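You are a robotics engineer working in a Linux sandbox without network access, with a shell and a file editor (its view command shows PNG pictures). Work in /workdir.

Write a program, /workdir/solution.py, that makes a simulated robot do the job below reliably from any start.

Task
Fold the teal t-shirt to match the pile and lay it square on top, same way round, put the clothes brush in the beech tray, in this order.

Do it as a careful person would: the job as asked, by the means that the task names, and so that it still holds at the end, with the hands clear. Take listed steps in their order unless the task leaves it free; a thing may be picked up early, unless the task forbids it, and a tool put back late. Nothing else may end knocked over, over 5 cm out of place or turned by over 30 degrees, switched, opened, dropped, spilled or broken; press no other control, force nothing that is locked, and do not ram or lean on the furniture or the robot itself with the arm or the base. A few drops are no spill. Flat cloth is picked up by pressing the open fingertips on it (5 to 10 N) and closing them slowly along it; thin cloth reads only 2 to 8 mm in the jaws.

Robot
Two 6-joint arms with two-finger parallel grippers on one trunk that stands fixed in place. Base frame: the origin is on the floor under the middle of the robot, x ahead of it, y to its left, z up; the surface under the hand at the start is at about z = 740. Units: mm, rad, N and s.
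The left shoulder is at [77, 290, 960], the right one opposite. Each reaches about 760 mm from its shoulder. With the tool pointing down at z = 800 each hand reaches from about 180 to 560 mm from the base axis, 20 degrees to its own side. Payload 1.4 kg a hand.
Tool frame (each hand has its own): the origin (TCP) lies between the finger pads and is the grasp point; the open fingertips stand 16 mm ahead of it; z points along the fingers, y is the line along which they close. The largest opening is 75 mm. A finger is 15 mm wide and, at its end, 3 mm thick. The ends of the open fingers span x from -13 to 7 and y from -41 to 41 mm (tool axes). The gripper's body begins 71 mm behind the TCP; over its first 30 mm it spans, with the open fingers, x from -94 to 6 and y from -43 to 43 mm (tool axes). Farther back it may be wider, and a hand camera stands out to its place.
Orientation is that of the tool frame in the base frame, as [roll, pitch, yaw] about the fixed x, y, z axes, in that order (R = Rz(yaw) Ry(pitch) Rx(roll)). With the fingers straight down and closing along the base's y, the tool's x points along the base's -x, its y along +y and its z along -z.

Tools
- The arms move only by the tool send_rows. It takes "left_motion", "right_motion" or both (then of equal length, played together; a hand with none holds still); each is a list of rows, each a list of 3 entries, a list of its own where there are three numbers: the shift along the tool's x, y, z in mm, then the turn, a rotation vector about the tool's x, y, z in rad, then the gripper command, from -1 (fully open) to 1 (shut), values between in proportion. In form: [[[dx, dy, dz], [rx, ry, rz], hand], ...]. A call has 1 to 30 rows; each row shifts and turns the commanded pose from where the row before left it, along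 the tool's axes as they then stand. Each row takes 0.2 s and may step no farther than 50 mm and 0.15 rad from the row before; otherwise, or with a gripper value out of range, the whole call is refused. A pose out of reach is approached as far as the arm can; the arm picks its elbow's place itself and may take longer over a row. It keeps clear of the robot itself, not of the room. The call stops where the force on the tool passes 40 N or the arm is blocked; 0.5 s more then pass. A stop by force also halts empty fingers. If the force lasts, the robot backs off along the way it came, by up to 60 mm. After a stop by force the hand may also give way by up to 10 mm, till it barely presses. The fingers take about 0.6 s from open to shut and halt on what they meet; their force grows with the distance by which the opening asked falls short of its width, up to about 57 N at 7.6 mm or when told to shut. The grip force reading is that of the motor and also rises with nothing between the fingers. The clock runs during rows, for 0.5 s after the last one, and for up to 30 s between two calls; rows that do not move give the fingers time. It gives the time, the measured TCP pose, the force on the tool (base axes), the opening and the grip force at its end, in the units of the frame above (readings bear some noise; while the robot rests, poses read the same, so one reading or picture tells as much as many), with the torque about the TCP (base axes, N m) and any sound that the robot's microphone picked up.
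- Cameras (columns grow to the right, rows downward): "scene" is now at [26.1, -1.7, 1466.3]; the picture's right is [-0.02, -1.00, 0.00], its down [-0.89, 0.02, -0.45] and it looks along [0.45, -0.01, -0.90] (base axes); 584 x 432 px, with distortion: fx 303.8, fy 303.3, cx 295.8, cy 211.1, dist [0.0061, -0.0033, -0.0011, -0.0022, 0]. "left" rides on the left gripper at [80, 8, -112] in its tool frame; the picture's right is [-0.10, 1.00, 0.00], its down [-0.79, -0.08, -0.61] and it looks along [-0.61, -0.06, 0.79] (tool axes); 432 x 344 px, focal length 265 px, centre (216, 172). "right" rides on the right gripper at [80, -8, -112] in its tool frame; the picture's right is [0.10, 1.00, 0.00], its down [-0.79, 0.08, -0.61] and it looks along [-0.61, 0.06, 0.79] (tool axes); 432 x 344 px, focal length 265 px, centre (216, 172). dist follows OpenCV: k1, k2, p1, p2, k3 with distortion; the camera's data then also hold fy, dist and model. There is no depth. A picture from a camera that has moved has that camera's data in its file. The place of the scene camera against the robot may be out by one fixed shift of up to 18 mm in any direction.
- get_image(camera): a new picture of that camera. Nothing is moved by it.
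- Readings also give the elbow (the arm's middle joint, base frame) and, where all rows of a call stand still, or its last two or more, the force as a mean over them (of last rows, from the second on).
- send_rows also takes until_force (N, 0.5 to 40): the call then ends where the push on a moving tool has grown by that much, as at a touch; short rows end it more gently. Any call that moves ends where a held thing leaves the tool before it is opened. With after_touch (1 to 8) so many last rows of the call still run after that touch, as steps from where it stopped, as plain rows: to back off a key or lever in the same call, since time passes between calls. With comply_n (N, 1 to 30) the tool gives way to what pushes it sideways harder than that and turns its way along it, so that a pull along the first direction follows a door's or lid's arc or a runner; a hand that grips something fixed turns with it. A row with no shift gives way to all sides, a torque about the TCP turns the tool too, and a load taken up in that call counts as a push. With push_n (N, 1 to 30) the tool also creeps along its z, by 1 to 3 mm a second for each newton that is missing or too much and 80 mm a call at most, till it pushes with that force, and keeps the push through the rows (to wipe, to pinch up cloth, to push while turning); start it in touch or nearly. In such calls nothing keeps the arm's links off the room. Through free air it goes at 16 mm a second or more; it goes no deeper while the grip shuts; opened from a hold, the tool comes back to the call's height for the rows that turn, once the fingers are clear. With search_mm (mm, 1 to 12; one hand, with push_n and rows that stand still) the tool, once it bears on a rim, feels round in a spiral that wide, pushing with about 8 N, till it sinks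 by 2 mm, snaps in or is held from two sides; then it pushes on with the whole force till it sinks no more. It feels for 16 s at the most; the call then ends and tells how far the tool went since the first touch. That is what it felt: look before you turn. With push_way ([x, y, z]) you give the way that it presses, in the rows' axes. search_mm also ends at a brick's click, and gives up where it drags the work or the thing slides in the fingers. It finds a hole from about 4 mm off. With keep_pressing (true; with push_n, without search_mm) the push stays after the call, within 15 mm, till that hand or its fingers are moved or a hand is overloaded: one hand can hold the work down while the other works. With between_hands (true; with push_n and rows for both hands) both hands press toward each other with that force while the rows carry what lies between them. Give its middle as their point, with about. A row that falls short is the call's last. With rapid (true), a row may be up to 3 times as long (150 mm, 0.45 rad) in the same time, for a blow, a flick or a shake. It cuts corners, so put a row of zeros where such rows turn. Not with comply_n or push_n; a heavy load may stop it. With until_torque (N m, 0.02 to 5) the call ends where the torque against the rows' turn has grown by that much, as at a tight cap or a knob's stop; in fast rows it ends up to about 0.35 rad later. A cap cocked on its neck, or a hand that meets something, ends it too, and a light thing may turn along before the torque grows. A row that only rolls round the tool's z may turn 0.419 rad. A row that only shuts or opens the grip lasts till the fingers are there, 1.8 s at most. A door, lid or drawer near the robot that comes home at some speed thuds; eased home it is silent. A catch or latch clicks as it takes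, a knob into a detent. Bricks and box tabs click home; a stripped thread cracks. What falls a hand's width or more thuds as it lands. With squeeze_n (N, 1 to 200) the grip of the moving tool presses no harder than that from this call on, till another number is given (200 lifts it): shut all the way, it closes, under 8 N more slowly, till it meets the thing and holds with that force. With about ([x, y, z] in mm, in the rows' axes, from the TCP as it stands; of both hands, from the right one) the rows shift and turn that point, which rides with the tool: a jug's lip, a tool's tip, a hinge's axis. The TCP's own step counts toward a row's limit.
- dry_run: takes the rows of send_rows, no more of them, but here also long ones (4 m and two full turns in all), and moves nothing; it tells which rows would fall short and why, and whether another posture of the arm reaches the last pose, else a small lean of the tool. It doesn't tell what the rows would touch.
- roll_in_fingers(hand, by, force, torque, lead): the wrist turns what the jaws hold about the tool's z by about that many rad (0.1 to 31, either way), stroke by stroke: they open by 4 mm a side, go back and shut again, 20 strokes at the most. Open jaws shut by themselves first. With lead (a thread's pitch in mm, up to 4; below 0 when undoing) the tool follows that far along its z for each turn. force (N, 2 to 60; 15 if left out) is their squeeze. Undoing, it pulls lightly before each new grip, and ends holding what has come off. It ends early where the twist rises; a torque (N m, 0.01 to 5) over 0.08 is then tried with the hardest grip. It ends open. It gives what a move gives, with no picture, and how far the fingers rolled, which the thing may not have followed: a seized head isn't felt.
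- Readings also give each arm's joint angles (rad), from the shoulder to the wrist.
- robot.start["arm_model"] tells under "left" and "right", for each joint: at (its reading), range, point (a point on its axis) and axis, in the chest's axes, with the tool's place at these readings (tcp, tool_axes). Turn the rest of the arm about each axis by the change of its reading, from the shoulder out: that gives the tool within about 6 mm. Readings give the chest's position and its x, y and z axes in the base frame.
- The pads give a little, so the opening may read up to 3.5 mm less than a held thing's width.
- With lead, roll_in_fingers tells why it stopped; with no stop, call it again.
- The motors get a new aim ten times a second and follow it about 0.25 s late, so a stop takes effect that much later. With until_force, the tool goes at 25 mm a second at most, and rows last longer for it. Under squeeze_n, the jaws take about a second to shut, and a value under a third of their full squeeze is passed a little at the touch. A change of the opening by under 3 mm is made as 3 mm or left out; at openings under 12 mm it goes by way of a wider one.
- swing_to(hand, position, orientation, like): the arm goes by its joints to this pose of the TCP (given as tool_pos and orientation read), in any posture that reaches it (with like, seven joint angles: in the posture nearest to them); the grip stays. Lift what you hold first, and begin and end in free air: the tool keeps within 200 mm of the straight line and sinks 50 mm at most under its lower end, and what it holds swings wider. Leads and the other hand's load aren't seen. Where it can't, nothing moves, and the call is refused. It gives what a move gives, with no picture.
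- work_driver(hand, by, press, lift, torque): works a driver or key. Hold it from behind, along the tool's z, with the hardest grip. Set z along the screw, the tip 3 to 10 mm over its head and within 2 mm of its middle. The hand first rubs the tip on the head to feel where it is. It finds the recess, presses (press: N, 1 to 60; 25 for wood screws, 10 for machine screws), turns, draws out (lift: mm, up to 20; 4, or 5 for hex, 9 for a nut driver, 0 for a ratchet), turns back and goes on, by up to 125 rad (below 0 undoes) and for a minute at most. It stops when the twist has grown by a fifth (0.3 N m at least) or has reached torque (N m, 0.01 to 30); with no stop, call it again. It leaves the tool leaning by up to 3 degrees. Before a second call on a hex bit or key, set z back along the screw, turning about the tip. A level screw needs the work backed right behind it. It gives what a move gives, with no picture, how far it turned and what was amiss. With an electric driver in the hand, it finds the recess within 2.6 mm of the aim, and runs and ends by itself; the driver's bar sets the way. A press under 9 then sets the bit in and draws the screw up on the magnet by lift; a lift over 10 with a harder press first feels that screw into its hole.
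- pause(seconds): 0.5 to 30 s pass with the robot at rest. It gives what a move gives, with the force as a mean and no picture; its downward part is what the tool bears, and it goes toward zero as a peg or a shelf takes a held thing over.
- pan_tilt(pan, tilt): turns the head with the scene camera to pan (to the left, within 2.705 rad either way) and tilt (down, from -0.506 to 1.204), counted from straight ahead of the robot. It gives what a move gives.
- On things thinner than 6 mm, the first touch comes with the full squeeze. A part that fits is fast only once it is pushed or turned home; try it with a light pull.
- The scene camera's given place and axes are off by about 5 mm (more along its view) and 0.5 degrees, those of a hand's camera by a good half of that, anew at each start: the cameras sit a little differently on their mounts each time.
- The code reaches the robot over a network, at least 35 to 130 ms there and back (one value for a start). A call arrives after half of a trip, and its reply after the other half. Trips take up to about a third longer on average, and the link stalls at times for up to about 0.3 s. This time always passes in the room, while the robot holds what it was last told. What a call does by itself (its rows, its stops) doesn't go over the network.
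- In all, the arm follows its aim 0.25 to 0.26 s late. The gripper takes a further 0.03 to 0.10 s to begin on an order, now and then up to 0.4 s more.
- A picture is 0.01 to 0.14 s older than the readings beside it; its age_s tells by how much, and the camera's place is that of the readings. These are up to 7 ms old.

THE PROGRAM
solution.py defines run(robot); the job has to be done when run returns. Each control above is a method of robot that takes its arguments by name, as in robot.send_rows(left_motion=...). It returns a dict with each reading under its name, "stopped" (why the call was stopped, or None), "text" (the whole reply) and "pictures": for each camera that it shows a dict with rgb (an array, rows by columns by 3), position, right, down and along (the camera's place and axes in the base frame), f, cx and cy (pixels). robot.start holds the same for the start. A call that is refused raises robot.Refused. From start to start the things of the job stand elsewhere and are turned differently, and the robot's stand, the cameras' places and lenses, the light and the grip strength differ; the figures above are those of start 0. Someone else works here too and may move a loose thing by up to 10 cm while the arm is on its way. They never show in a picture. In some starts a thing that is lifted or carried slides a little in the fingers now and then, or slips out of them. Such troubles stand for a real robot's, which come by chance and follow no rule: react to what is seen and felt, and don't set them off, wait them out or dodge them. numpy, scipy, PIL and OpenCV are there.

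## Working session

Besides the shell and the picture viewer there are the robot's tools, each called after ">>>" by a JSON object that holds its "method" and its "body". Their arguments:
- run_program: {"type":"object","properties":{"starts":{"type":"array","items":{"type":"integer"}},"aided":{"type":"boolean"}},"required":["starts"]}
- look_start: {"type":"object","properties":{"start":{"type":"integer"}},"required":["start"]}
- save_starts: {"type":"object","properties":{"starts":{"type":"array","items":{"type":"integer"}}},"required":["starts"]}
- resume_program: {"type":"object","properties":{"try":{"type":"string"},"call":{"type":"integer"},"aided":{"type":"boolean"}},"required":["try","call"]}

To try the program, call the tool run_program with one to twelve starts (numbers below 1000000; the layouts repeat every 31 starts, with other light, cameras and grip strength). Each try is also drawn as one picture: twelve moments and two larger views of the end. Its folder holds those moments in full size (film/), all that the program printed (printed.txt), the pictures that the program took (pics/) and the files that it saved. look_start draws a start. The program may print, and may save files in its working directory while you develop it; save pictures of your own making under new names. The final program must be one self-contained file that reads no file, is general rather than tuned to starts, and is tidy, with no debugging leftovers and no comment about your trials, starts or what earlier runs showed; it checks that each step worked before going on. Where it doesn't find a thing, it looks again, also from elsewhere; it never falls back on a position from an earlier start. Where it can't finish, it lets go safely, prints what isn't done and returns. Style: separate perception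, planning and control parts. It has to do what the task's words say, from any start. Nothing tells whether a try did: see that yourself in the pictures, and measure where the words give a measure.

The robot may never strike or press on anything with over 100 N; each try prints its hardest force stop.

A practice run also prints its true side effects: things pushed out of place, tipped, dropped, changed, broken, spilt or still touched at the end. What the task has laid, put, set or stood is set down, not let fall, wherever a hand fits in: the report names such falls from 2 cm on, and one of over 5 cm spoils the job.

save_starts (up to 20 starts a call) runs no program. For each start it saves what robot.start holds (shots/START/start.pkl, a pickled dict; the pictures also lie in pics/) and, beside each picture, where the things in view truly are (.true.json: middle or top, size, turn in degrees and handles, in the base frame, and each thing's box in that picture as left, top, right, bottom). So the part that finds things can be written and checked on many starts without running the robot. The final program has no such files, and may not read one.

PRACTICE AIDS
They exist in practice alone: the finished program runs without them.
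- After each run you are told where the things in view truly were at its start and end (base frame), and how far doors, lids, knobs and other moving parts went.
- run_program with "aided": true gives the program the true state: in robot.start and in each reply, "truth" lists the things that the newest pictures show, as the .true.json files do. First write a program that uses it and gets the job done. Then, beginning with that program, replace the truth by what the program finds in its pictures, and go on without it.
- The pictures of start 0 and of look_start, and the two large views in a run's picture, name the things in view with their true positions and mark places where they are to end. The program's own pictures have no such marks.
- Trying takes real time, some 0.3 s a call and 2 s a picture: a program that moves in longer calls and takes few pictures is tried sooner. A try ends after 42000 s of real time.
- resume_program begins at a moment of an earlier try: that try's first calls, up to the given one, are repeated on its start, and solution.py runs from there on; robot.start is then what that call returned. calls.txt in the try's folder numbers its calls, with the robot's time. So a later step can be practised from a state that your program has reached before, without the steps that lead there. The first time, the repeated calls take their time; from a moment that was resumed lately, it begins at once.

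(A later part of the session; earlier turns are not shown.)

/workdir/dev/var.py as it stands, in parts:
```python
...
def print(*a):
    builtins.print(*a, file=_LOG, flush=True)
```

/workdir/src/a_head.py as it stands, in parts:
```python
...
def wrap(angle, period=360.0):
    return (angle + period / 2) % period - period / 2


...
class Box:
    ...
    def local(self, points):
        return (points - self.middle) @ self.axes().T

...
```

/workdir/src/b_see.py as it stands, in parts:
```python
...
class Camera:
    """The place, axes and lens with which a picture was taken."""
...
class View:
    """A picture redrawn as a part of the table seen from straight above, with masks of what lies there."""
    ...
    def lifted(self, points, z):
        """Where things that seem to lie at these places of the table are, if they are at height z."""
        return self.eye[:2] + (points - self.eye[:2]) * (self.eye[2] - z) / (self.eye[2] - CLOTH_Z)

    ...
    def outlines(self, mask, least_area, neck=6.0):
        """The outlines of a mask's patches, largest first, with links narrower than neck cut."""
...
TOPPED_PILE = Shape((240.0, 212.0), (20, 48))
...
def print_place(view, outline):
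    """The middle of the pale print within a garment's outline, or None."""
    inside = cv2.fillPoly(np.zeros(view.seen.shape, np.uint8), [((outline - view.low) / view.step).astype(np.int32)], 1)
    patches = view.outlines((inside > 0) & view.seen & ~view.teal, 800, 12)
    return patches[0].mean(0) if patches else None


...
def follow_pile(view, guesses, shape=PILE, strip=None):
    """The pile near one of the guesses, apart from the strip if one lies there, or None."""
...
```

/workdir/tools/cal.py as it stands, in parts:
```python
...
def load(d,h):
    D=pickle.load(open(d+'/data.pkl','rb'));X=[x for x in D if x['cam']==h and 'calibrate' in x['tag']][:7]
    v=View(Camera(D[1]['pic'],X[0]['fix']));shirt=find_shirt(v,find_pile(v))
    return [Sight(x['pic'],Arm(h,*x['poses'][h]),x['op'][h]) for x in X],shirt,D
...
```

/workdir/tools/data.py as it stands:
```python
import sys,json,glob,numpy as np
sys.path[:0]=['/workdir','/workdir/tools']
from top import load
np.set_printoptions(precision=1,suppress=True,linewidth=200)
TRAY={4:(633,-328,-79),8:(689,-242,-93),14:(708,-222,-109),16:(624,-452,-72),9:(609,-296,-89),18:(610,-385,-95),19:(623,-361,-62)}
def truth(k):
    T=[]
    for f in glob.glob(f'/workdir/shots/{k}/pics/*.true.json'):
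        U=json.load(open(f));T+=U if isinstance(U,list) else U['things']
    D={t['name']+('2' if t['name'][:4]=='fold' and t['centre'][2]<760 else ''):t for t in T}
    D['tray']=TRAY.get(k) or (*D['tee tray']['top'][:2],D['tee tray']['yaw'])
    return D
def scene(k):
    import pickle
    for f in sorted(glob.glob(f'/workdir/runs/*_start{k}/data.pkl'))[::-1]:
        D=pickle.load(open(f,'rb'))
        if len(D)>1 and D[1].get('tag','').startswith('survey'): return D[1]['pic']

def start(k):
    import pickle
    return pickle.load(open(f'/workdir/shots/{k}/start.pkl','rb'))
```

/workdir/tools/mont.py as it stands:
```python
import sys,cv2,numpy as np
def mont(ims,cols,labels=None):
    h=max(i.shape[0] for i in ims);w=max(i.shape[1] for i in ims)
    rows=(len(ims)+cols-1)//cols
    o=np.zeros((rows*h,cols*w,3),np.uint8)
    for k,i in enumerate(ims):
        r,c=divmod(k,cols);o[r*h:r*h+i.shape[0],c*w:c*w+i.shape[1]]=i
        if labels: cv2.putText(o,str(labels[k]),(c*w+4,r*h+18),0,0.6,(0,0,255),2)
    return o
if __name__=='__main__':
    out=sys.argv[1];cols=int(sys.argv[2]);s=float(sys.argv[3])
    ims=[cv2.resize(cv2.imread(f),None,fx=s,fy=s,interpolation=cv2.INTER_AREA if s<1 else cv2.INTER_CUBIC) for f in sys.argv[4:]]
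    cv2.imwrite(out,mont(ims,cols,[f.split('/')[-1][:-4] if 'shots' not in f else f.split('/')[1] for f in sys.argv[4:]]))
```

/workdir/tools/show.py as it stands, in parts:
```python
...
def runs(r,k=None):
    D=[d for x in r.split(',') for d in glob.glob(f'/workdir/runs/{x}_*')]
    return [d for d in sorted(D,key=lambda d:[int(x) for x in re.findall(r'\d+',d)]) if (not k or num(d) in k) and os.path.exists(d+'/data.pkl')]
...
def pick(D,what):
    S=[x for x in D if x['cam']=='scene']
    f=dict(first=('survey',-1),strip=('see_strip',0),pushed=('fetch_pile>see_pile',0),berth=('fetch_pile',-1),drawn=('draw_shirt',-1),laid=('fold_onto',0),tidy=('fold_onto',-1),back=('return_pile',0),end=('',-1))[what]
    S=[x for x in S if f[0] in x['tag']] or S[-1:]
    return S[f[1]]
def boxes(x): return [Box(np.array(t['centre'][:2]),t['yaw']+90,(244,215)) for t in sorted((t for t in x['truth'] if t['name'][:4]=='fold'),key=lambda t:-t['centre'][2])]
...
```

```bash
cd /workdir; ls runs | tail -30; ls runs/041* | head -40; ls tools
```

```text
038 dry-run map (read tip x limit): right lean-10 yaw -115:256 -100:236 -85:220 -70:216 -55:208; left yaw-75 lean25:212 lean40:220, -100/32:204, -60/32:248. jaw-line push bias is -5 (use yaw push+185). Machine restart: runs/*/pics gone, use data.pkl
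039 (skew V, slide sleeve, jaw skew +4): near piles + layout 16 OK. new: 2 pile not put back, 7 brush stuck at handover, 19 brush not moved, 9 knob pushed (brush rest), 18 tray dragged
039 causes: 7 close-view colour threshold; 19 brush moved during descent & lies on its side (finder must accept); 18 follow_tray false None + put-back too low hooked tray; 9 low carry swept knob, yaw flipped 180 at tray heading 90; 2 skim aborts in return push. tools/pics.py COLS RUN:start:n
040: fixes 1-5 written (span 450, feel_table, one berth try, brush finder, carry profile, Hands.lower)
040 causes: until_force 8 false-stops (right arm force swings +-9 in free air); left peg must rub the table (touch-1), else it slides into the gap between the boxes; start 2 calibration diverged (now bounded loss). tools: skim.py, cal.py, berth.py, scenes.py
039_start18
039_start19
039_start2
039_start6
039_start7
039_start9
040_start0
040_start10
040_start11
040_start15
040_start18
040_start19
040_start2
040_start5
040_start6
040_start7
040_start9
040_start93
041_start1
041_start10
041_start11
041_start12
041_start15
041_start17
041_start19
041_start2
041_start3
041_start6
041_start8
041_start9
runs/041_start1:
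calls.txt
data.pkl
film
film.png
log.txt
pics
printed.txt
solution.py

runs/041_start10:
calls.txt
data.pkl
film
film.png
log.txt
pics
printed.txt
solution.py

runs/041_start11:
calls.txt
data.pkl
film
film.png
log.txt
pics
printed.txt
solution.py

runs/041_start12:
calls.txt
data.pkl
film
film.png
log.txt
pics
printed.txt
solution.py

berth.py
cal.py
calall.py
close.py
data.py
ed.py
fake.py
fake_more.py
fitc.py
fitg.py
fitg2.py
lay.py
lg.sh
mont.py
pics.py
plan_all.py
raw.py
rep.py
scenes.py
seen.sh
seq.py
shirtplan.py
show.py
skim.py
sum.py
tab.py
top.py
touch.py
waist.py
```

```bash
cd /workdir && cat tools/rep.py tools/show.py tools/ed.py tools/seen.sh tools/lg.sh tools/skim.py; python3 tools/rep.py 041
```

```text
"""rep.py RUN : one line a start: pinches, strip, berth error, packet against the top box, pile against its start"""
import sys;sys.path.insert(0,'/workdir/tools')
from show import *
I=lambda v:' '.join(f'{x:.0f}' for x in np.ravel(v))
def shirt(x): return next((t for t in x['truth'] if t['name'].startswith('teal')),None)
def packet(x):
    B=boxes(x);t=shirt(x)
    if not B or not t: return '-'
    c=B[0].local(np.array(t['corners'])[:,:2]);c=[c[np.argmax(c@d)] for d in ((1,1),(1,-1),(-1,1),(-1,-1))]
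    h=B[0].local(np.array(t['own_corners'])[:2,:2])
    return f"top L{c[0][1]:.0f} R{-c[1][1]:.0f} a{c[0][0]:.0f},{c[1][0]:.0f} fold L{c[2][1]:.0f} R{-c[3][1]:.0f} a{c[2][0]:.0f},{c[3][0]:.0f} neck {I(B[0].local(np.array(t['neck'][:2])))} hem {I(h[:,0])} z{t['top_z']-776:.0f}"
def rel(B,ref): return '/'.join(I([*r.local(b.middle),wrap(b.heading-r.heading)]) for b,r in zip(B,ref))
if __name__=='__main__':
  for d in runs(sys.argv[1],[int(k) for k in sys.argv[2:]]):
    D=pickle.load(open(d+'/data.pkl','rb'));L=open(d+'/log.txt').read()
    s=f"{num(d)}: "+' '.join(h[0]+o for h,o in re.findall(r'PINCH (\w+) .* ([\d.]+)\n',L))
    x=pick(D,'berth');t=shirt(x);B=boxes(x)
    if t and B:
        c=B[0].local(np.array(t['corners'])[:,:2]);c=np.array([c[np.argmax(c@d)] for d in ((1,1),(1,-1),(-1,1),(-1,-1))]);s+=f" | strip {I(c[:,1]*[1,-1,1,-1])} gap {c[2:,0].mean()-117:.0f}"
    s+=' | '+packet(pick(D,'end'))+'\n      berth '+rel(B[1:],B)+' drag '+rel(boxes(pick(D,'laid'))[:1],B)+' back '+rel(boxes(pick(D,'back')),boxes(D[1]))+' end '+rel(boxes(pick(D,'end')),boxes(D[1]))
    T={t['name']:t for t in pick(D,'end')['truth']};b=T.get('clothes brush');tr=T.get('tee tray')
    if b and tr: s+=' brush '+I([*Box(np.array(tr['top'][:2]),tr['yaw'],0).local(np.array(b['centre'][:2])),b['centre'][2]-761,b['tilt']])
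    print(s,'TEXT%d'%L.count('TEXT') if 'TEXT' in L else '')
"""show.py RUN what[,what] [-k starts] : rectified crops (strip, berth, laid, end) with the true boxes"""
import sys,glob,re,pickle,argparse
sys.path.insert(0,'/workdir/tools')
from data import *
from solution import *
from mont import mont
def runs(r,k=None):
    D=[d for x in r.split(',') for d in glob.glob(f'/workdir/runs/{x}_*')]
    return [d for d in sorted(D,key=lambda d:[int(x) for x in re.findall(r'\d+',d)]) if (not k or num(d) in k) and os.path.exists(d+'/data.pkl')]
def num(d): return int(re.findall(r'\d+',d)[1])
def pick(D,what):
    S=[x for x in D if x['cam']=='scene']
    f=dict(first=('survey',-1),strip=('see_strip',0),pushed=('fetch_pile>see_pile',0),berth=('fetch_pile',-1),drawn=('draw_shirt',-1),laid=('fold_onto',0),tidy=('fold_onto',-1),back=('return_pile',0),end=('',-1))[what]
    S=[x for x in S if f[0] in x['tag']] or S[-1:]
    return S[f[1]]
def boxes(x): return [Box(np.array(t['centre'][:2]),t['yaw']+90,(244,215)) for t in sorted((t for t in x['truth'] if t['name'][:4]=='fold'),key=lambda t:-t['centre'][2])]
def crop(x,b,half,z,s):
    A,L=np.meshgrid(np.arange(half[0],-half[0],-1/s),np.arange(half[1],-half[1],-1/s),indexing='ij')
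    P=b.middle+np.stack([A,L],-1)@b.axes()
    return (255*(np.nan_to_num(Camera(x['pic'],x['fix'] if x['fix'] is not None else np.zeros(6)).colours(np.dstack([P,A*0+z])))[:,:,::-1]/255)**.7).astype('u1').copy()
if __name__=='__main__':
    a=argparse.ArgumentParser();a.add_argument('run');a.add_argument('t');a.add_argument('-k',type=int,nargs='*');a.add_argument('-s',type=float,default=.7);a.add_argument('-c',type=int,default=6);a=a.parse_args()
    ims=[];R=runs(a.run,a.k)
    for d in R:
        D=pickle.load(open(d+'/data.pkl','rb'));col=[]
        for w in a.t.split(','):
            x=pick(D,w);B=boxes(x)
            if w=='strip': im=crop(x,Box(np.array([424.,177]),77,0),(270,170),746,a.s)
            elif w in('first','drawn'): im=crop(x,Box(np.array([470.,40]),0,0),(280,330),746,a.s)
            elif w=='berth': im=crop(x,Box(np.array([394.,47]),77,0),(400,170),746,a.s)
            else:
                if not B:
                    v=View(Camera(x['pic'],x['fix']));B=[follow_pile(v,[find_pile(v)],TOPPED_PILE)]
                im=crop(x,B[0],(170,170),793,a.s)
                for b,c in zip(B[:1],((0,0,255),)): cv2.polylines(im,[np.round((170-B[0].local(b.corners()))*a.s)[:,::-1].astype('i4')],True,c)
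            col.append(im)
        ims.append(np.vstack(col) if len(R)>1 else mont(col,len(col)))
    cv2.imwrite('/workdir/v/a.png',mont(ims,min(a.c,len(ims)),[num(d) for d in R]))
def sub(f,a,b):
    f='/workdir/'+f;s=open(f).read();assert s.count(a)==1,(f,s.count(a),a);open(f,'w').write(s.replace(a,b))
def cut(f,a,z,b):
    """replace from the start of a up to (not including) z"""
    f='/workdir/'+f;s=open(f).read();assert s.count(a)==1,(f,s.count(a),a);i=s.index(a);j=s.index(z,i+1) if z else len(s);open(f,'w').write(s[:i]+b+s[j:])
#!/bin/sh
# seen.sh RUNDIR : what was seen, against the truth
grep -E "pic |SEEN|NOTE|truth|!!|TEXT" $1/log.txt | grep -v ndarray | sed -e 's/Box(np.array(//; s/\.0//g; s/\.,/,/g; s/  */ /g; s/truth //; s/)//g' | awk '/^#/{printf "\n"} {printf "%s", $0}' | grep -E "${2:-.}" | cut -c1-330
#!/bin/sh
# lg.sh RUNDIR [pattern] : compact log
grep -v "truth c" $1/log.txt | sed -e 's/ y=\[[^]]*\]//; s/ gf=.*//; s/ wall=[0-9]*//; s/\. / /g; s/\.\]/]/g; s/  */ /g' | awk '/^#/{printf "\n"} {printf "%s", $0}' | grep -v ">park" | grep -E "${2:-.}" | cut -c1-260
"""skim.py RUNS [starts]: per low move: touch height, heights of the groups (upward force), shear of bottom box against top after it"""
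import sys;sys.path.insert(0,'/workdir/tools')
from show import *
for d in runs(sys.argv[1],[int(k) for k in sys.argv[2:]]):
    L=open(d+'/log.txt').read();Z={};out=[]
    for blk in L.split('\n#'):
        head=blk.split('\n')[0]
        if not re.search('fetch_pile|return_pile',head): continue
        for h,p,f in re.findall(r'    (\w) tip=\[(.*?)\] .*F=\[(.*?)\]',blk):
            z=float(p.split()[2]);f=float(f.split()[2])
            if z<765: Z.setdefault(h,[]).append(('[%.0f]' if 'feel' in head else '%.0f'+'*'*(f>4))%(z-740))
        T=[Box(np.array(eval(c)[:2]),float(y),0) for c,y in re.findall(r'truth folded +(\[.*\]) (\S+)',blk)]
        if 'pic scene' in head and Z:
            out.append(' '.join(h+':'+' '.join(z[1:]) for h,z in Z.items())+(' => %.0f %.0f %.0f'%(*T[0].local(T[1].middle),wrap(T[1].heading-T[0].heading)) if len(T)==2 else ''));Z={}
    print(num(d),' | '.join(out))
1: r3.0 l2.7 l2.2 r3.5 | strip 109 92 97 101 gap 24 | top L113 R101 a110,122 fold L105 R92 a-108,-104 neck 124 12 hem 102 102 z39
      berth 5 5 -4 drag -13 3 -4 back 16 153 -5/26 155 2 end 12 5 -7/31 5 0 brush 10 3 0 0 
2: r3.2 l2.9 l4.6 r3.0 | strip 100 101 97 100 gap 25 | top L117 R102 a98,130 fold L86 R102 a-119,-87 neck 122 18 hem 98 110 z46
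      berth 5 3 -3 drag -16 4 -6 back 0 191 -1/15 199 8 end 6 4 -9/29 3 1 brush 8 2 0 0 
3: r5.0 l2.0 l3.1 r5.0 | strip 100 106 111 101 gap 25 | top L41 R130 a136,103 fold L106 R94 a-110,-112 neck 127 -18 hem 84 85 z48
      berth 5 0 -4 drag 0 0 0 back -43 183 77/-46 182 75 end -42 140 79/-36 158 76 brush -686 -655 -5 0 TEXT6
6: r4.2 l3.8 l4.9 r2.8 | strip 95 107 92 108 gap 24 | top L106 R106 a107,107 fold L105 R89 a-113,-105 neck 117 12 hem 92 104 z46
      berth 7 4 -3 drag 0 0 -1 back 6 153 -4/8 157 3 end 6 -1 -6/18 1 0 brush -8 4 0 0 
8: r3.1 l2.6 l3.5 r3.1 | strip 96 115 103 97 gap 20 | top L104 R130 a98,83 fold L109 R94 a-118,-117 neck 107 -9 hem 89 88 z42
      berth 5 -1 -3 drag 0 0 0 back 4 90 -7/8 96 1 end 10 0 -2 brush 11 -3 0 0 
9: r5.3 l4.1 l3.6 r2.7 | strip 91 114 90 106 gap 24 | top L102 R121 a86,83 fold L106 R79 a-121,-127 neck 100 -1 hem 81 80 z43
      berth 6 1 -3 drag 0 0 0 back 27 215 1/27 220 7 end 30 9 -2 brush -10 3 0 0 
10: r2.9 l4.0 l5.6 r4.1 | strip 128 65 117 103 gap 23 | top L121 R101 a78,100 fold L105 R86 a-127,-112 neck 104 21 hem 91 102 z38
      berth 4 4 -4 drag 0 0 0 back 21 97 -10/25 104 -1 end 6 -6 -8/15 1 1 brush -10 -3 0 0 
11: r3.0 l2.7 l3.6 r3.0 | strip 95 106 106 98 gap 20 | top L126 R118 a88,107 fold L99 R109 a-123,-96 neck 119 13 hem 99 103 z35
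      berth 4 2 -4 drag -9 3 -4 back -12 97 -11/-5 99 -1 end 0 -5 -8/10 -0 1 brush 12 -0 0 0 
12: r3.2 l1.9 l4.8 r2.9 | strip 95 114 102 107 gap 21 | top L117 R120 a100,97 fold L105 R86 a-118,-104 neck 113 15 hem 92 90 z48
      berth 6 -2 -3 drag 0 0 0 back 10 222 -8/12 225 0 end -4 -9 -95/11 -20 -88 brush -7 3 0 0 
15: r3.0 l3.0 l5.0 r3.3 | strip 94 112 96 111 gap 25 | top L96 R122 a98,87 fold L115 R90 a-119,-121 neck 106 3 hem 96 82 z38
      berth 6 4 -4 drag 0 0 0 back 24 225 -10/25 229 0 end 18 5 -2 brush 8 -3 0 0 
17: r3.2 l3.8 l2.9 r3.2 | strip 109 94 109 99 gap 24 | top L109 R125 a97,102 fold L99 R94 a-110,-110 neck 117 -5 hem 94 86 z42
      berth 6 -1 -2 drag 0 0 0 back 13 105 -3/15 103 1 end 5 3 -2/13 -1 0 brush 10 -0 0 0 
19: r4.4 l2.9 l6.1 r3.4 | strip 98 121 102 107 gap 20 | top L125 R107 a119,104 fold L108 R108 a-126,-90 neck 118 68 hem 102 102 z56
      berth 7 3 -3 drag -15 6 -7 back -7 255 -12/5 249 -4 end -20 -24 -145/-37 153 -149 brush -766 697 -5 0 
```

```bash
cd /workdir && python3 tools/show.py 041 laid,end -c; python3 -c "
from PIL import Image; print(Image.open('v/a.png').size)"; cat runs/041_start1/printed.txt | tail -30
```

```text
(1266, 844)usage: show.py [-h] [-k [K ...]] [-s S] [-c C] run t
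show.py: error: argument -c: expected one argument
```

```bash
cd /workdir && python3 tools/show.py 041 laid,end -s 0.9
```

```text
(no output)
```

View /workdir/v/a.png

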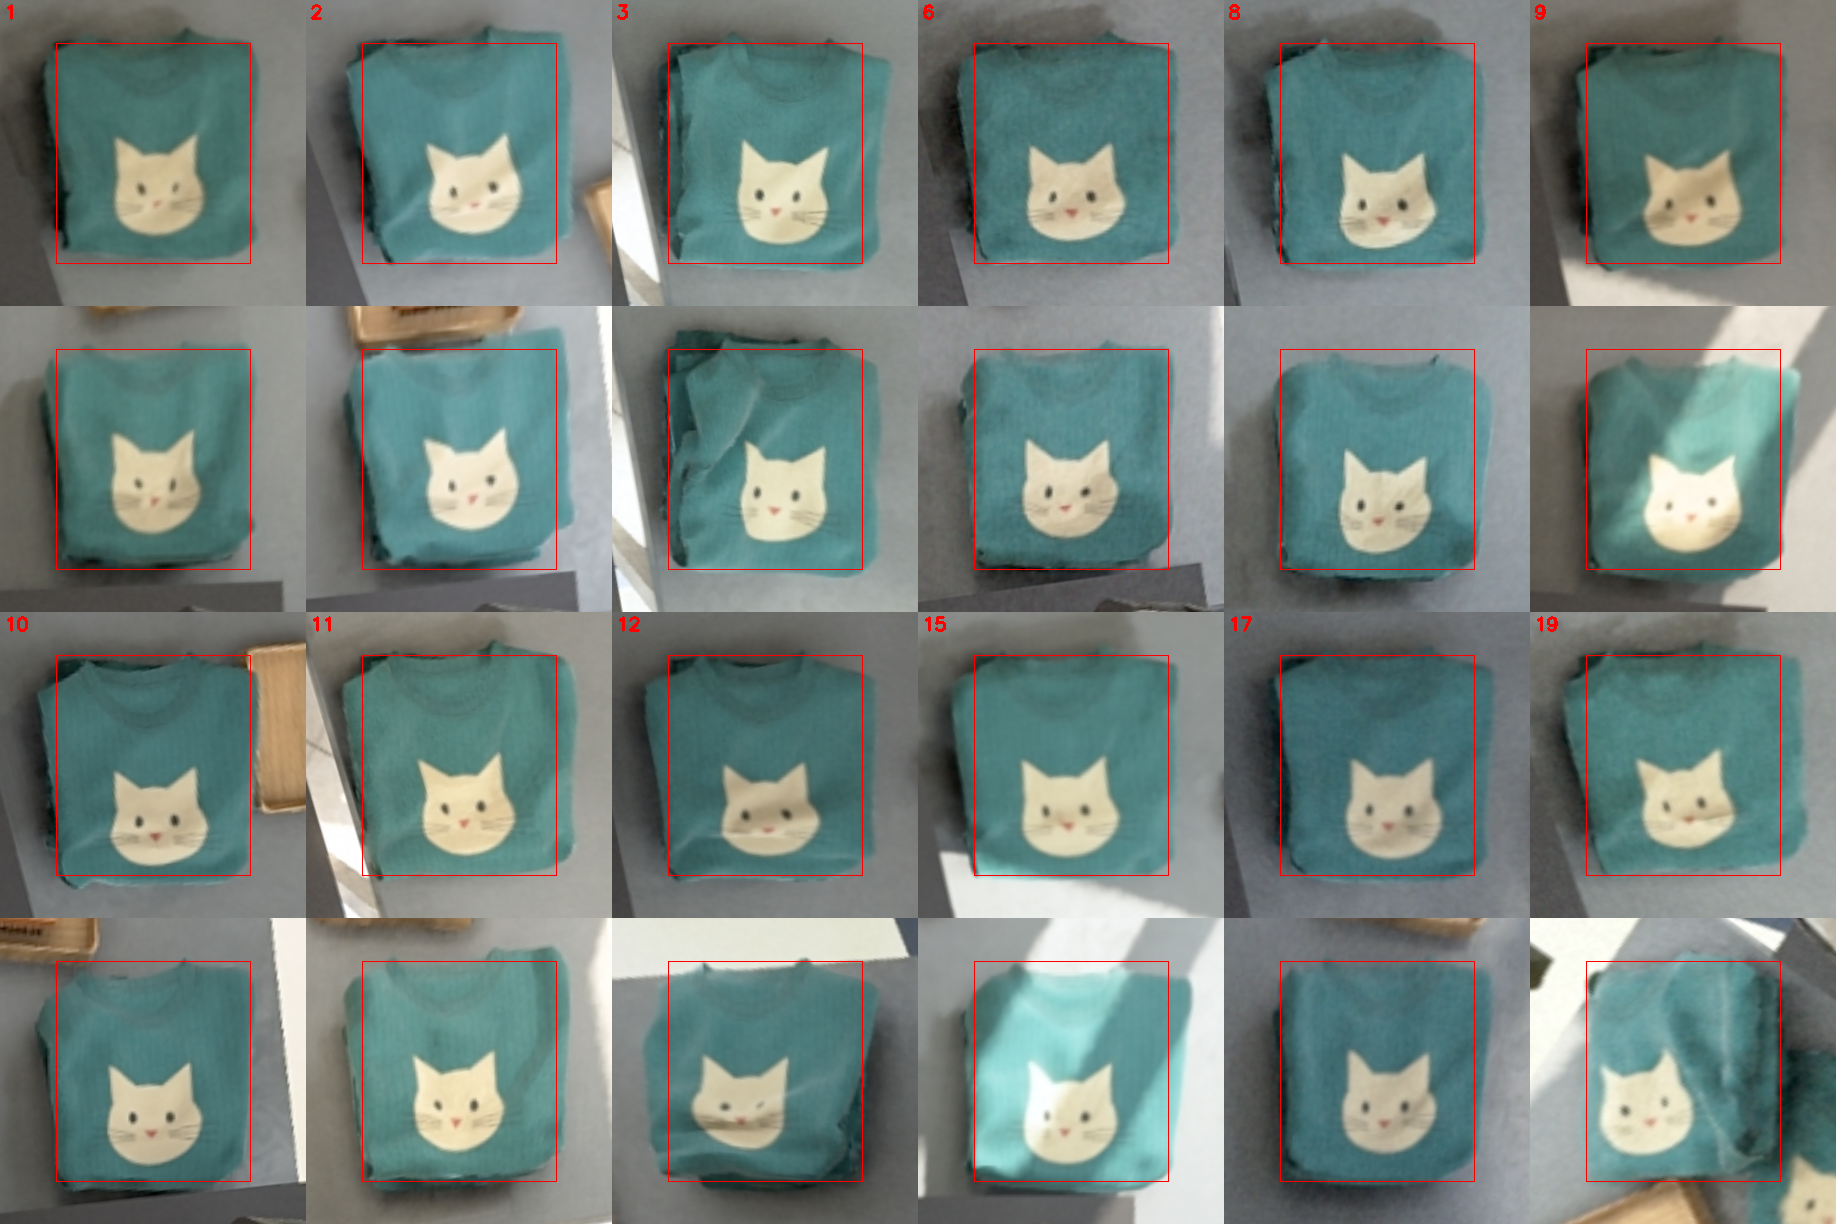

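```bash
cd /workdir && cat tools/data.py; python3 - <<'E'
import sys;sys.path.insert(0,'/workdir/tools')
from show import *
D=pickle.load(open('runs/041_start1/data.pkl','rb'))
for t in pick(D,'end')['truth']: print(t)
for x in D: print(x['n'],x['cam'],x['tag'])
E
cat runs/041_start1/printed.txt
```

```text
import sys,json,glob,numpy as np
sys.path[:0]=['/workdir','/workdir/tools']
from top import load
np.set_printoptions(precision=1,suppress=True,linewidth=200)
TRAY={4:(633,-328,-79),8:(689,-242,-93),14:(708,-222,-109),16:(624,-452,-72),9:(609,-296,-89),18:(610,-385,-95),19:(623,-361,-62)}
def truth(k):
    T=[]
    for f in glob.glob(f'/workdir/shots/{k}/pics/*.true.json'):
        U=json.load(open(f));T+=U if isinstance(U,list) else U['things']
    D={t['name']+('2' if t['name'][:4]=='fold' and t['centre'][2]<760 else ''):t for t in T}
    D['tray']=TRAY.get(k) or (*D['tee tray']['top'][:2],D['tee tray']['yaw'])
    return D
def scene(k):
    import pickle
    for f in sorted(glob.glob(f'/workdir/runs/*_start{k}/data.pkl'))[::-1]:
        D=pickle.load(open(f,'rb'))
        if len(D)>1 and D[1].get('tag','').startswith('survey'): return D[1]['pic']

def start(k):
    import pickle
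    return pickle.load(open(f'/workdir/shots/{k}/start.pkl','rb'))
{'name': 'teal t-shirt', 'centre': [325.0, -343.0, 792.0], 'corners': [[216.0, -433.0, 789.0], [441.0, -450.0, 792.0], [437.0, -236.0, 788.0], [219.0, -236.0, 793.0]], 'top_z': 815.0, 'own_corners': [[426.0, -324.0, 790.0], [423.0, -404.0, 790.0], [375.0, -299.0, 791.0], [390.0, -380.0, 792.0]], 'lies_open': 0.29, 'neck': [447.0, -337.0, 775.0]}
{'name': 'clothes brush', 'centre': [580.0, -390.0, 761.0], 'size': [40.0, 120.0, 32.0], 'yaw': 14.0, 'tilt': 0, 'foot_top_z': [745.0, 777.0]}
{'name': 'tee tray', 'top': [575.0, -381.0, 745.0], 'size': [180.0, 90.0], 'yaw': -78.0}
{'name': 'folded teal t-shirt', 'centre': [323.0, -345.0, 771.0], 'size': [215.0, 244.0, 21.0], 'yaw': -92.0, 'tilt': 0, 'foot_top_z': [761.0, 781.0]}
{'name': 'folded teal t-shirt', 'centre': [343.0, -338.0, 750.0], 'size': [215.0, 244.0, 21.0], 'yaw': -88.0, 'tilt': 0, 'foot_top_z': [738.0, 762.0]}
{'name': 'wheel knob', 'centre': [420.0, 530.0, 749.0], 'size': [27.0, 27.0, 17.0], 'yaw': -90.0, 'tilt': 0, 'foot_top_z': [740.0, 757.0]}
{'name': 'beech tray', 'centre': [575.0, -381.0, 752.0], 'size': [190.0, 100.0, 25.0], 'yaw': -78.0, 'tilt': 0, 'foot_top_z': [740.0, 765.0]}
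{'name': 'yellow slider', 'centre': [422.0, 602.0, 757.0], 'size': [50.0, 44.0, 34.0], 'yaw': -102.0, 'tilt': 0, 'foot_top_z': [740.0, 774.0]}
1 scene survey
3 scene survey
5 right survey>calibrate_hands>calibrate
7 right survey>calibrate_hands>calibrate
9 right survey>calibrate_hands>calibrate
11 right survey>calibrate_hands>calibrate
13 right survey>calibrate_hands>calibrate
15 right survey>calibrate_hands>calibrate
17 right survey>calibrate_hands>calibrate
20 left survey>calibrate_hands>calibrate
22 left survey>calibrate_hands>calibrate
24 left survey>calibrate_hands>calibrate
26 left survey>calibrate_hands>calibrate
28 left survey>calibrate_hands>calibrate
30 left survey>calibrate_hands>calibrate
32 left survey>calibrate_hands>calibrate
34 scene survey>calibrate_hands>see_shirt
36 left survey>shift_brush>grasp_brush
44 scene survey
47 right fold_sides>take_cloth
51 left fold_sides>take_cloth
57 scene fetch_pile>see_strip>see_shirt
70 scene fetch_pile>push_pile>see_pile
79 scene fetch_pile>see_pile
82 left fold_onto_pile>take_cloth
83 right fold_onto_pile>take_cloth
89 scene fold_onto_pile>see_pile
98 scene return_pile>see_pile
111 scene return_pile>push_pile>see_pile
113 left put_brush_in_tray>shift_brush>grasp_brush
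115 left put_brush_in_tray>shift_brush>grasp_brush
117 scene put_brush_in_tray
119 left put_brush_in_tray>shift_brush>grasp_brush
128 scene put_brush_in_tray
130 right put_brush_in_tray>shift_brush>grasp_brush
136 right put_brush_in_tray>shift_brush
141 scene put_brush_in_tray
```

View /workdir/runs/041_start3/film.png

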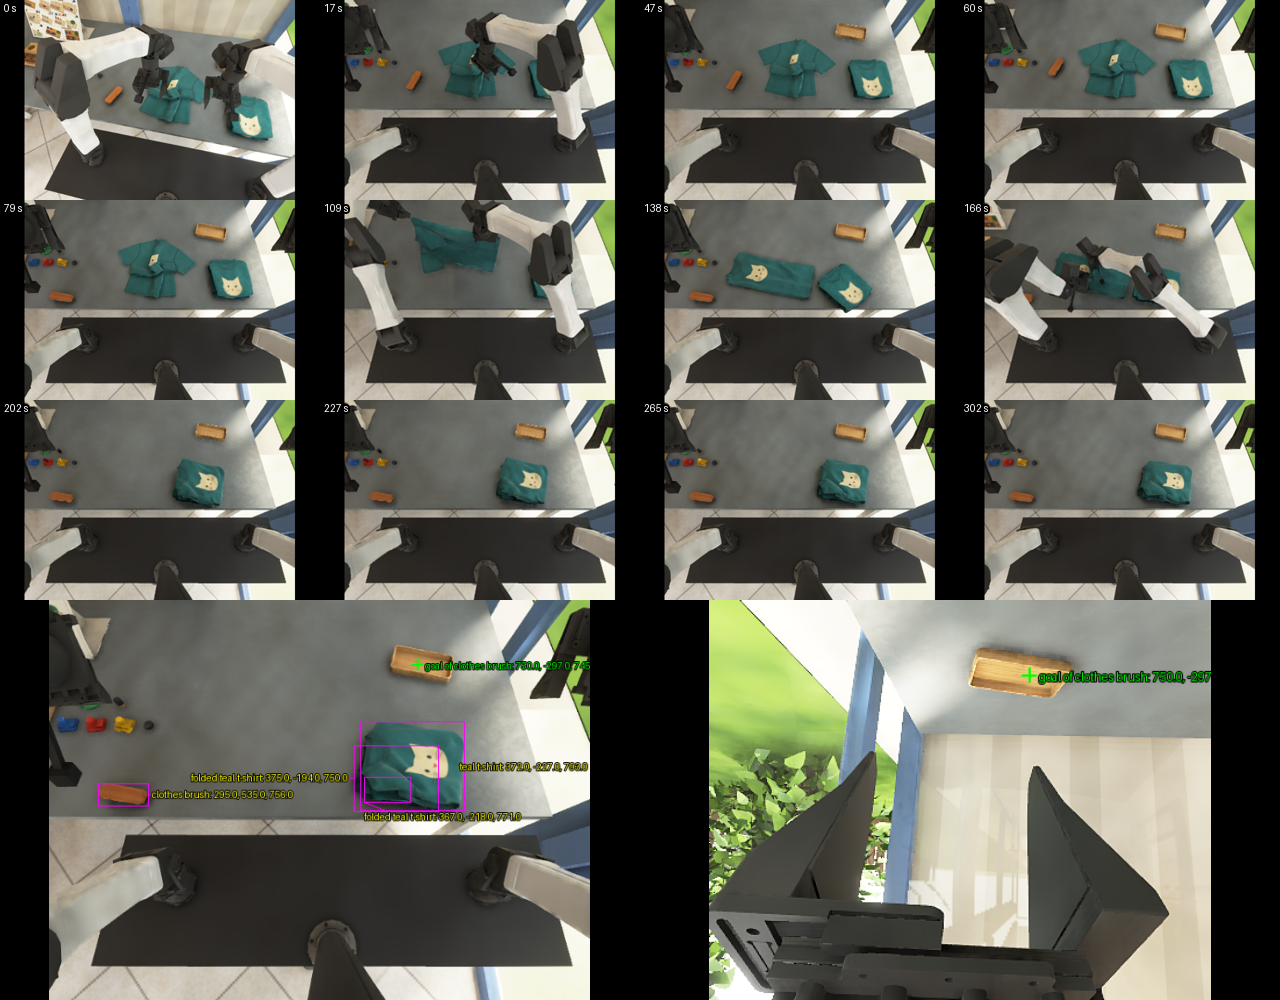

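```bash
cd /workdir && cat > tools/topped.py <<'E'
"""topped.py RUNS : error of the topped-pile fit against the true top box and bottom box"""
import sys;sys.path.insert(0,'/workdir/tools')
from show import *
def cases(R):
    for d in runs(R):
        D=pickle.load(open(d+'/data.pkl','rb'))
        S=[x for x in D if x['cam']=='scene' and ('fold_onto' in x['tag'] or 'return_pile' in x['tag'])]
        for i,x in enumerate(S[:3]):
            B=boxes(x)
            if B: yield d.split('/')[-1],i,View(Camera(x['pic'],x['fix'])),B
if __name__=='__main__':
    E={}
    for name,i,v,B in cases(sys.argv[1]):
        p=follow_pile(v,[B[0]],TOPPED_PILE)
        if p is None: print(name,i,None);continue
        e=[*B[0].local(p.middle),wrap(p.heading-B[0].heading),*B[-1].local(p.middle),wrap(p.heading-B[-1].heading)]
        o=v.outlines(v.teal,15000,8)[0];m=print_place(v,o)
        e+=list(B[0].local(v.lifted(m,793))) if m is not None else [np.nan]*2
        E.setdefault(i,[]).append(e)
        if len(sys.argv)>2: print(name,i,np.round(e))
    for i in E: print(i,len(E[i]),'med',np.nanmedian(E[i],0),'std',np.nanstd(E[i],0))
E
OMP_NUM_THREADS=1 python3 tools/topped.py 041 v; OMP_NUM_THREADS=1 python3 tools/topped.py 040
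```

```text
041_start1 0 [  4.  -6.   0. -11. -11.   0. -33.  -5.]
041_start1 1 [  1.  -4.   3. -19. -12.  -1. -22.   3.]
041_start1 2 [  0.  -6.   3. -20. -12.  -1. -22.  -0.]
041_start2 0 [  6. -16.   2. -16. -17.  -1. -34. -16.]
041_start2 1 [  6.  -7.   8. -20. -18.   2. -23.  -7.]
041_start2 2 [  7. -10.  10. -15. -14.   3. -21. -12.]
041_start3 0 [ -6. -22.  -3. -10. -23.   1. -43. -18.]
041_start3 1 [ -7. -22.  -3. -10. -24.   1. -43. -18.]
041_start3 2 [ -6. -22.  -3. -11. -25.   1. -42. -18.]
041_start6 0 [ -1. -10.   0.  -8. -14.   2. -42.  -3.]
041_start6 1 [  7.   2.  -2.  -1.  -3.  -6. -31.   9.]
041_start6 2 [ 10.  -5.  -0.   1.  -7.  -3. -30.   4.]
041_start8 0 [ -6.  -9.  -1. -11.  -9.   2. -51.  -8.]
041_start8 1 [ -9.   1.   4. -14.  -5.  -1. -40.  -0.]
041_start8 2 [ -9.  -4.   4. -16.  -9.  -1. -38.  -4.]
041_start9 0 [ -5.  -6.  -0. -11.  -7.   3. -49.  -9.]
041_start9 1 [ -5.  -2.   2. -15. -11.  -2. -37.   2.]
041_start9 2 [ -6.  -8.   2. -17. -13.  -3. -35.  -6.]
041_start10 0 [ -9.  -4.  -2. -13. -10.   2. -56.  -6.]
041_start10 1 [  1.   3.  -2.  -4.  -8.  -8. -45.   5.]
041_start10 2 [  0.  -2.  -3.  -6. -13.  -9. -45.   1.]
041_start11 0 [  1. -20.   1. -12. -20.   1. -42.  -8.]
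041_start11 1 [  7.   8.   7.   1.   2.  -1. -31.   6.]
041_start11 2 [  8.  -1.   6.   1.  -8.  -1. -31.   3.]
041_start12 0 [ -6. -14.  -1. -11. -13.   2. -48.  -4.]
041_start12 1 [ -0.  -4.  -8.  -8. -11. -14. -33.   8.]
041_start12 2 [  2.   9.  -7.  -2.   4. -13. -40.  25.]
041_start15 0 [ -3.  -9.  -1.  -8. -14.   3. -45.   4.]
041_start15 1 [  6.   4.  -2.  -3.  -5.  -9. -34.  15.]
041_start15 2 [  9.  -6.  -1.  -3. -15.  -7. -33.   9.]
041_start17 0 [ -6. -17.  -2. -12. -17.  -0. -45. -18.]
041_start17 1 [  4.  -9.  -5.  -1. -12.  -6. -31.  -7.]
041_start17 2 [  3. -12.  -5.  -2. -13.  -4. -31. -11.]
041_start19 0 [  6. -26.   1. -17. -26.  -3. -37.  -4.]
041_start19 1 [  6.  -2.  13. -17.  -0.   8. -18.  28.]
041_start19 2 [  9.  11.  -0.   4.   7.  -8. -30.  42.]
0 12 med [ -4.3 -12.1  -0.5 -11.2 -14.1   1.3 -43.6  -6.8] std [5.  6.8 1.4 2.7 5.4 1.7 6.6 6.4]
1 12 med [  2.6  -1.9   0.1  -8.9  -9.4  -1.6 -31.9   4.1] std [ 5.3  7.4  5.8  7.2  7.   5.6  7.9 11.1]
2 12 med [  2.5  -5.   -0.1  -4.6 -12.6  -3.1 -32.    0.5] std [ 6.2  8.5  4.5  7.9  8.1  4.3  7.1 16. ]
0 12 med [ -2.1   4.1   0.4  -9.4  -7.1   3.4 -43.8   2.9] std [ 10.1  11.4   3.    4.4   8.5   5.9  81.4 116.7]
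1 12 med [  1.7   6.3  -0.7  -7.4  -8.7  -9.2 -32.5  10.7] std [  9.6   7.6   2.3   5.5   9.6   4.9  18.  181.4]
2 11 med [  1.1   4.    2.   -9.1  -4.7  -4.7 -34.2   6.1] std [ 6.7  5.9  3.5  7.6  6.2  5.  11.2 10.6]
```

```bash
cd /workdir && for k in 9 15 1 11; do echo "== $k"; sh tools/seen.sh runs/041_start$k "fetch_pile|fold_onto.*see|return" | sed -e 's/clothes \[[^]]*\] -\?[0-9]*//; s/, (234, 204//g; s/pic scene//'; done
```

```text
== 9
#58  fetch_pile>see_strip>see_shirt  folded [312, -393, 771] 6 folded [312, -386, 750] 4 NOTE measure_strip [437, 198], 75.9, (472, 204 SEEN pile [314, -394], 4.6 NOTE plan_arcs [[101, -1], [101, 34]]
#71  fetch_pile>push_pile>see_pile  folded [263, -207, 771] 44 folded [258, -208, 750] 41 SEEN pile [264, -207], 43
#80  fetch_pile>see_pile  folded [343, -165, 771] 77 folded [343, -159, 750] 74 SEEN pile [344, -163], 75.9 NOTE measure_strip [436, 198], 76, (473, 204
#91  fold_onto_pile>see_pile  folded [343, -165, 771] 77 folded [343, -159, 750] 74 SEEN pile [347, -172], 76.6
#101  return_pile>see_pile  folded [316, -176, 771] 7 folded [324, -165, 750] 11 SEEN pile [312, -179], 9.1 NOTE plan_arcs [[-108, -14], [-108, 10]]
#114  return_pile>push_pile>see_pile  folded [331, -388, 771] -1 folded [341, -381, 750] 4 SEEN pile [325, -396], 1.3 NOTE find_brush [285, 552], 78.6, (118, 43 SEEN brush [285, 552], 78.6, (118, 43 SEEN tray [616, -295], -88.2, (191, 102
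== 15
#58  fetch_pile>see_strip>see_shirt  folded [301, -420, 771] 2 folded [298, -415, 750] -1 NOTE measure_strip [435, 195], 76, (474, 207 SEEN pile [302, -419], 1.2 NOTE plan_arcs [[110, -5], [110, 38]]
#71  fetch_pile>push_pile>see_pile  folded [270, -208, 771] 38 folded [267, -208, 750] 35 SEEN pile [270, -207], 36.8
#80  fetch_pile>see_pile  folded [344, -169, 771] 77 folded [341, -162, 750] 73 SEEN pile [341, -164], 75.1 NOTE measure_strip [434, 193], 76, (477, 207
#90  fold_onto_pile>see_pile  folded [344, -169, 771] 77 folded [341, -162, 750] 73 SEEN pile [352, -174], 76.1
#100  return_pile>see_pile  folded [317, -194, 771] -8 folded [327, -186, 750] -1 SEEN pile [323, -191], -10.2 NOTE plan_arcs [[-229, 10]]
#111  return_pile>push_pile>see_pile  folded [308, -423, 771] -6 folded [319, -414, 750] 0 SEEN pile [316, -429], -6.9 NOTE find_brush [281, 540], 80.8, (118, 43 SEEN brush [281, 540], 80.8, (118, 43 SEEN tray [621, -311], -53.1, (191, 102
== 1
#57  fetch_pile>see_strip>see_shirt  folded [311, -351, 771] 5 folded [312, -344, 750] 2 NOTE measure_strip [434, 188], 76.3, (476, 202 SEEN pile [313, -349], 3.6 NOTE plan_arcs [[73, 14], [73, 25]]
#70  fetch_pile>push_pile>see_pile  folded [259, -224, 771] 44 folded [254, -223, 750] 41 SEEN pile [259, -224], 43.6
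#79  fetch_pile>see_pile  folded [339, -177, 771] 75 folded [335, -171, 750] 71 SEEN pile [338, -175], 73.9 NOTE measure_strip [434, 188], 76.3, (477, 203
#89  fold_onto_pile>see_pile  folded [333, -189, 771] 71 folded [334, -173, 750] 71 SEEN pile [340, -187], 71.2
#98  return_pile>see_pile  folded [314, -197, 771] 0 folded [333, -188, 750] 4 SEEN pile [315, -201], 2.7 NOTE plan_arcs [[-74, -7], [-74, 7]]
#111  return_pile>push_pile>see_pile  folded [323, -345, 771] -2 folded [343, -338, 750] 2 SEEN pile [323, -351], 1 NOTE find_brush [284, 539], 80.4, (118, 43 SEEN brush [284, 539], 80.4, (118, 43 SEEN tray [578, -378], -77.2, (191, 102
== 11
#61  fetch_pile>see_strip>see_shirt  folded [411, -302, 771] -1 folded [408, -300, 750] -3 NOTE measure_strip [436, 188], 77.2, (475, 214 SEEN pile [414, -300], -1.7 NOTE plan_arcs [[87, 29]]
#70  fetch_pile>push_pile>see_pile  folded [392, -215, 771] 28 folded [391, -216, 750] 25 SEEN pile [395, -215], 27.3
#79  fetch_pile>see_pile  folded [356, -178, 771] 78 folded [355, -174, 750] 74 SEEN pile [358, -176], 77.2 NOTE measure_strip [435, 186], 77.1, (478, 214
#89  fold_onto_pile>see_pile  folded [351, -186, 771] 74 folded [355, -174, 750] 74 SEEN pile [370, -191], 74.7
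#99  return_pile>see_pile  folded [401, -205, 771] -12 folded [408, -201, 750] -4 SEEN pile [409, -199], -5.4 NOTE plan_arcs [[-51, 11], [-51, -7]]
#110  return_pile>push_pile>see_pile  folded [411, -307, 771] -9 folded [418, -301, 750] -2 SEEN pile [419, -309], -3 NOTE find_brush [296, 532], 77.5, (118, 43 SEEN brush [296, 532], 77.5, (118, 43 SEEN tray [668, -283], 78.4, (191, 102
```

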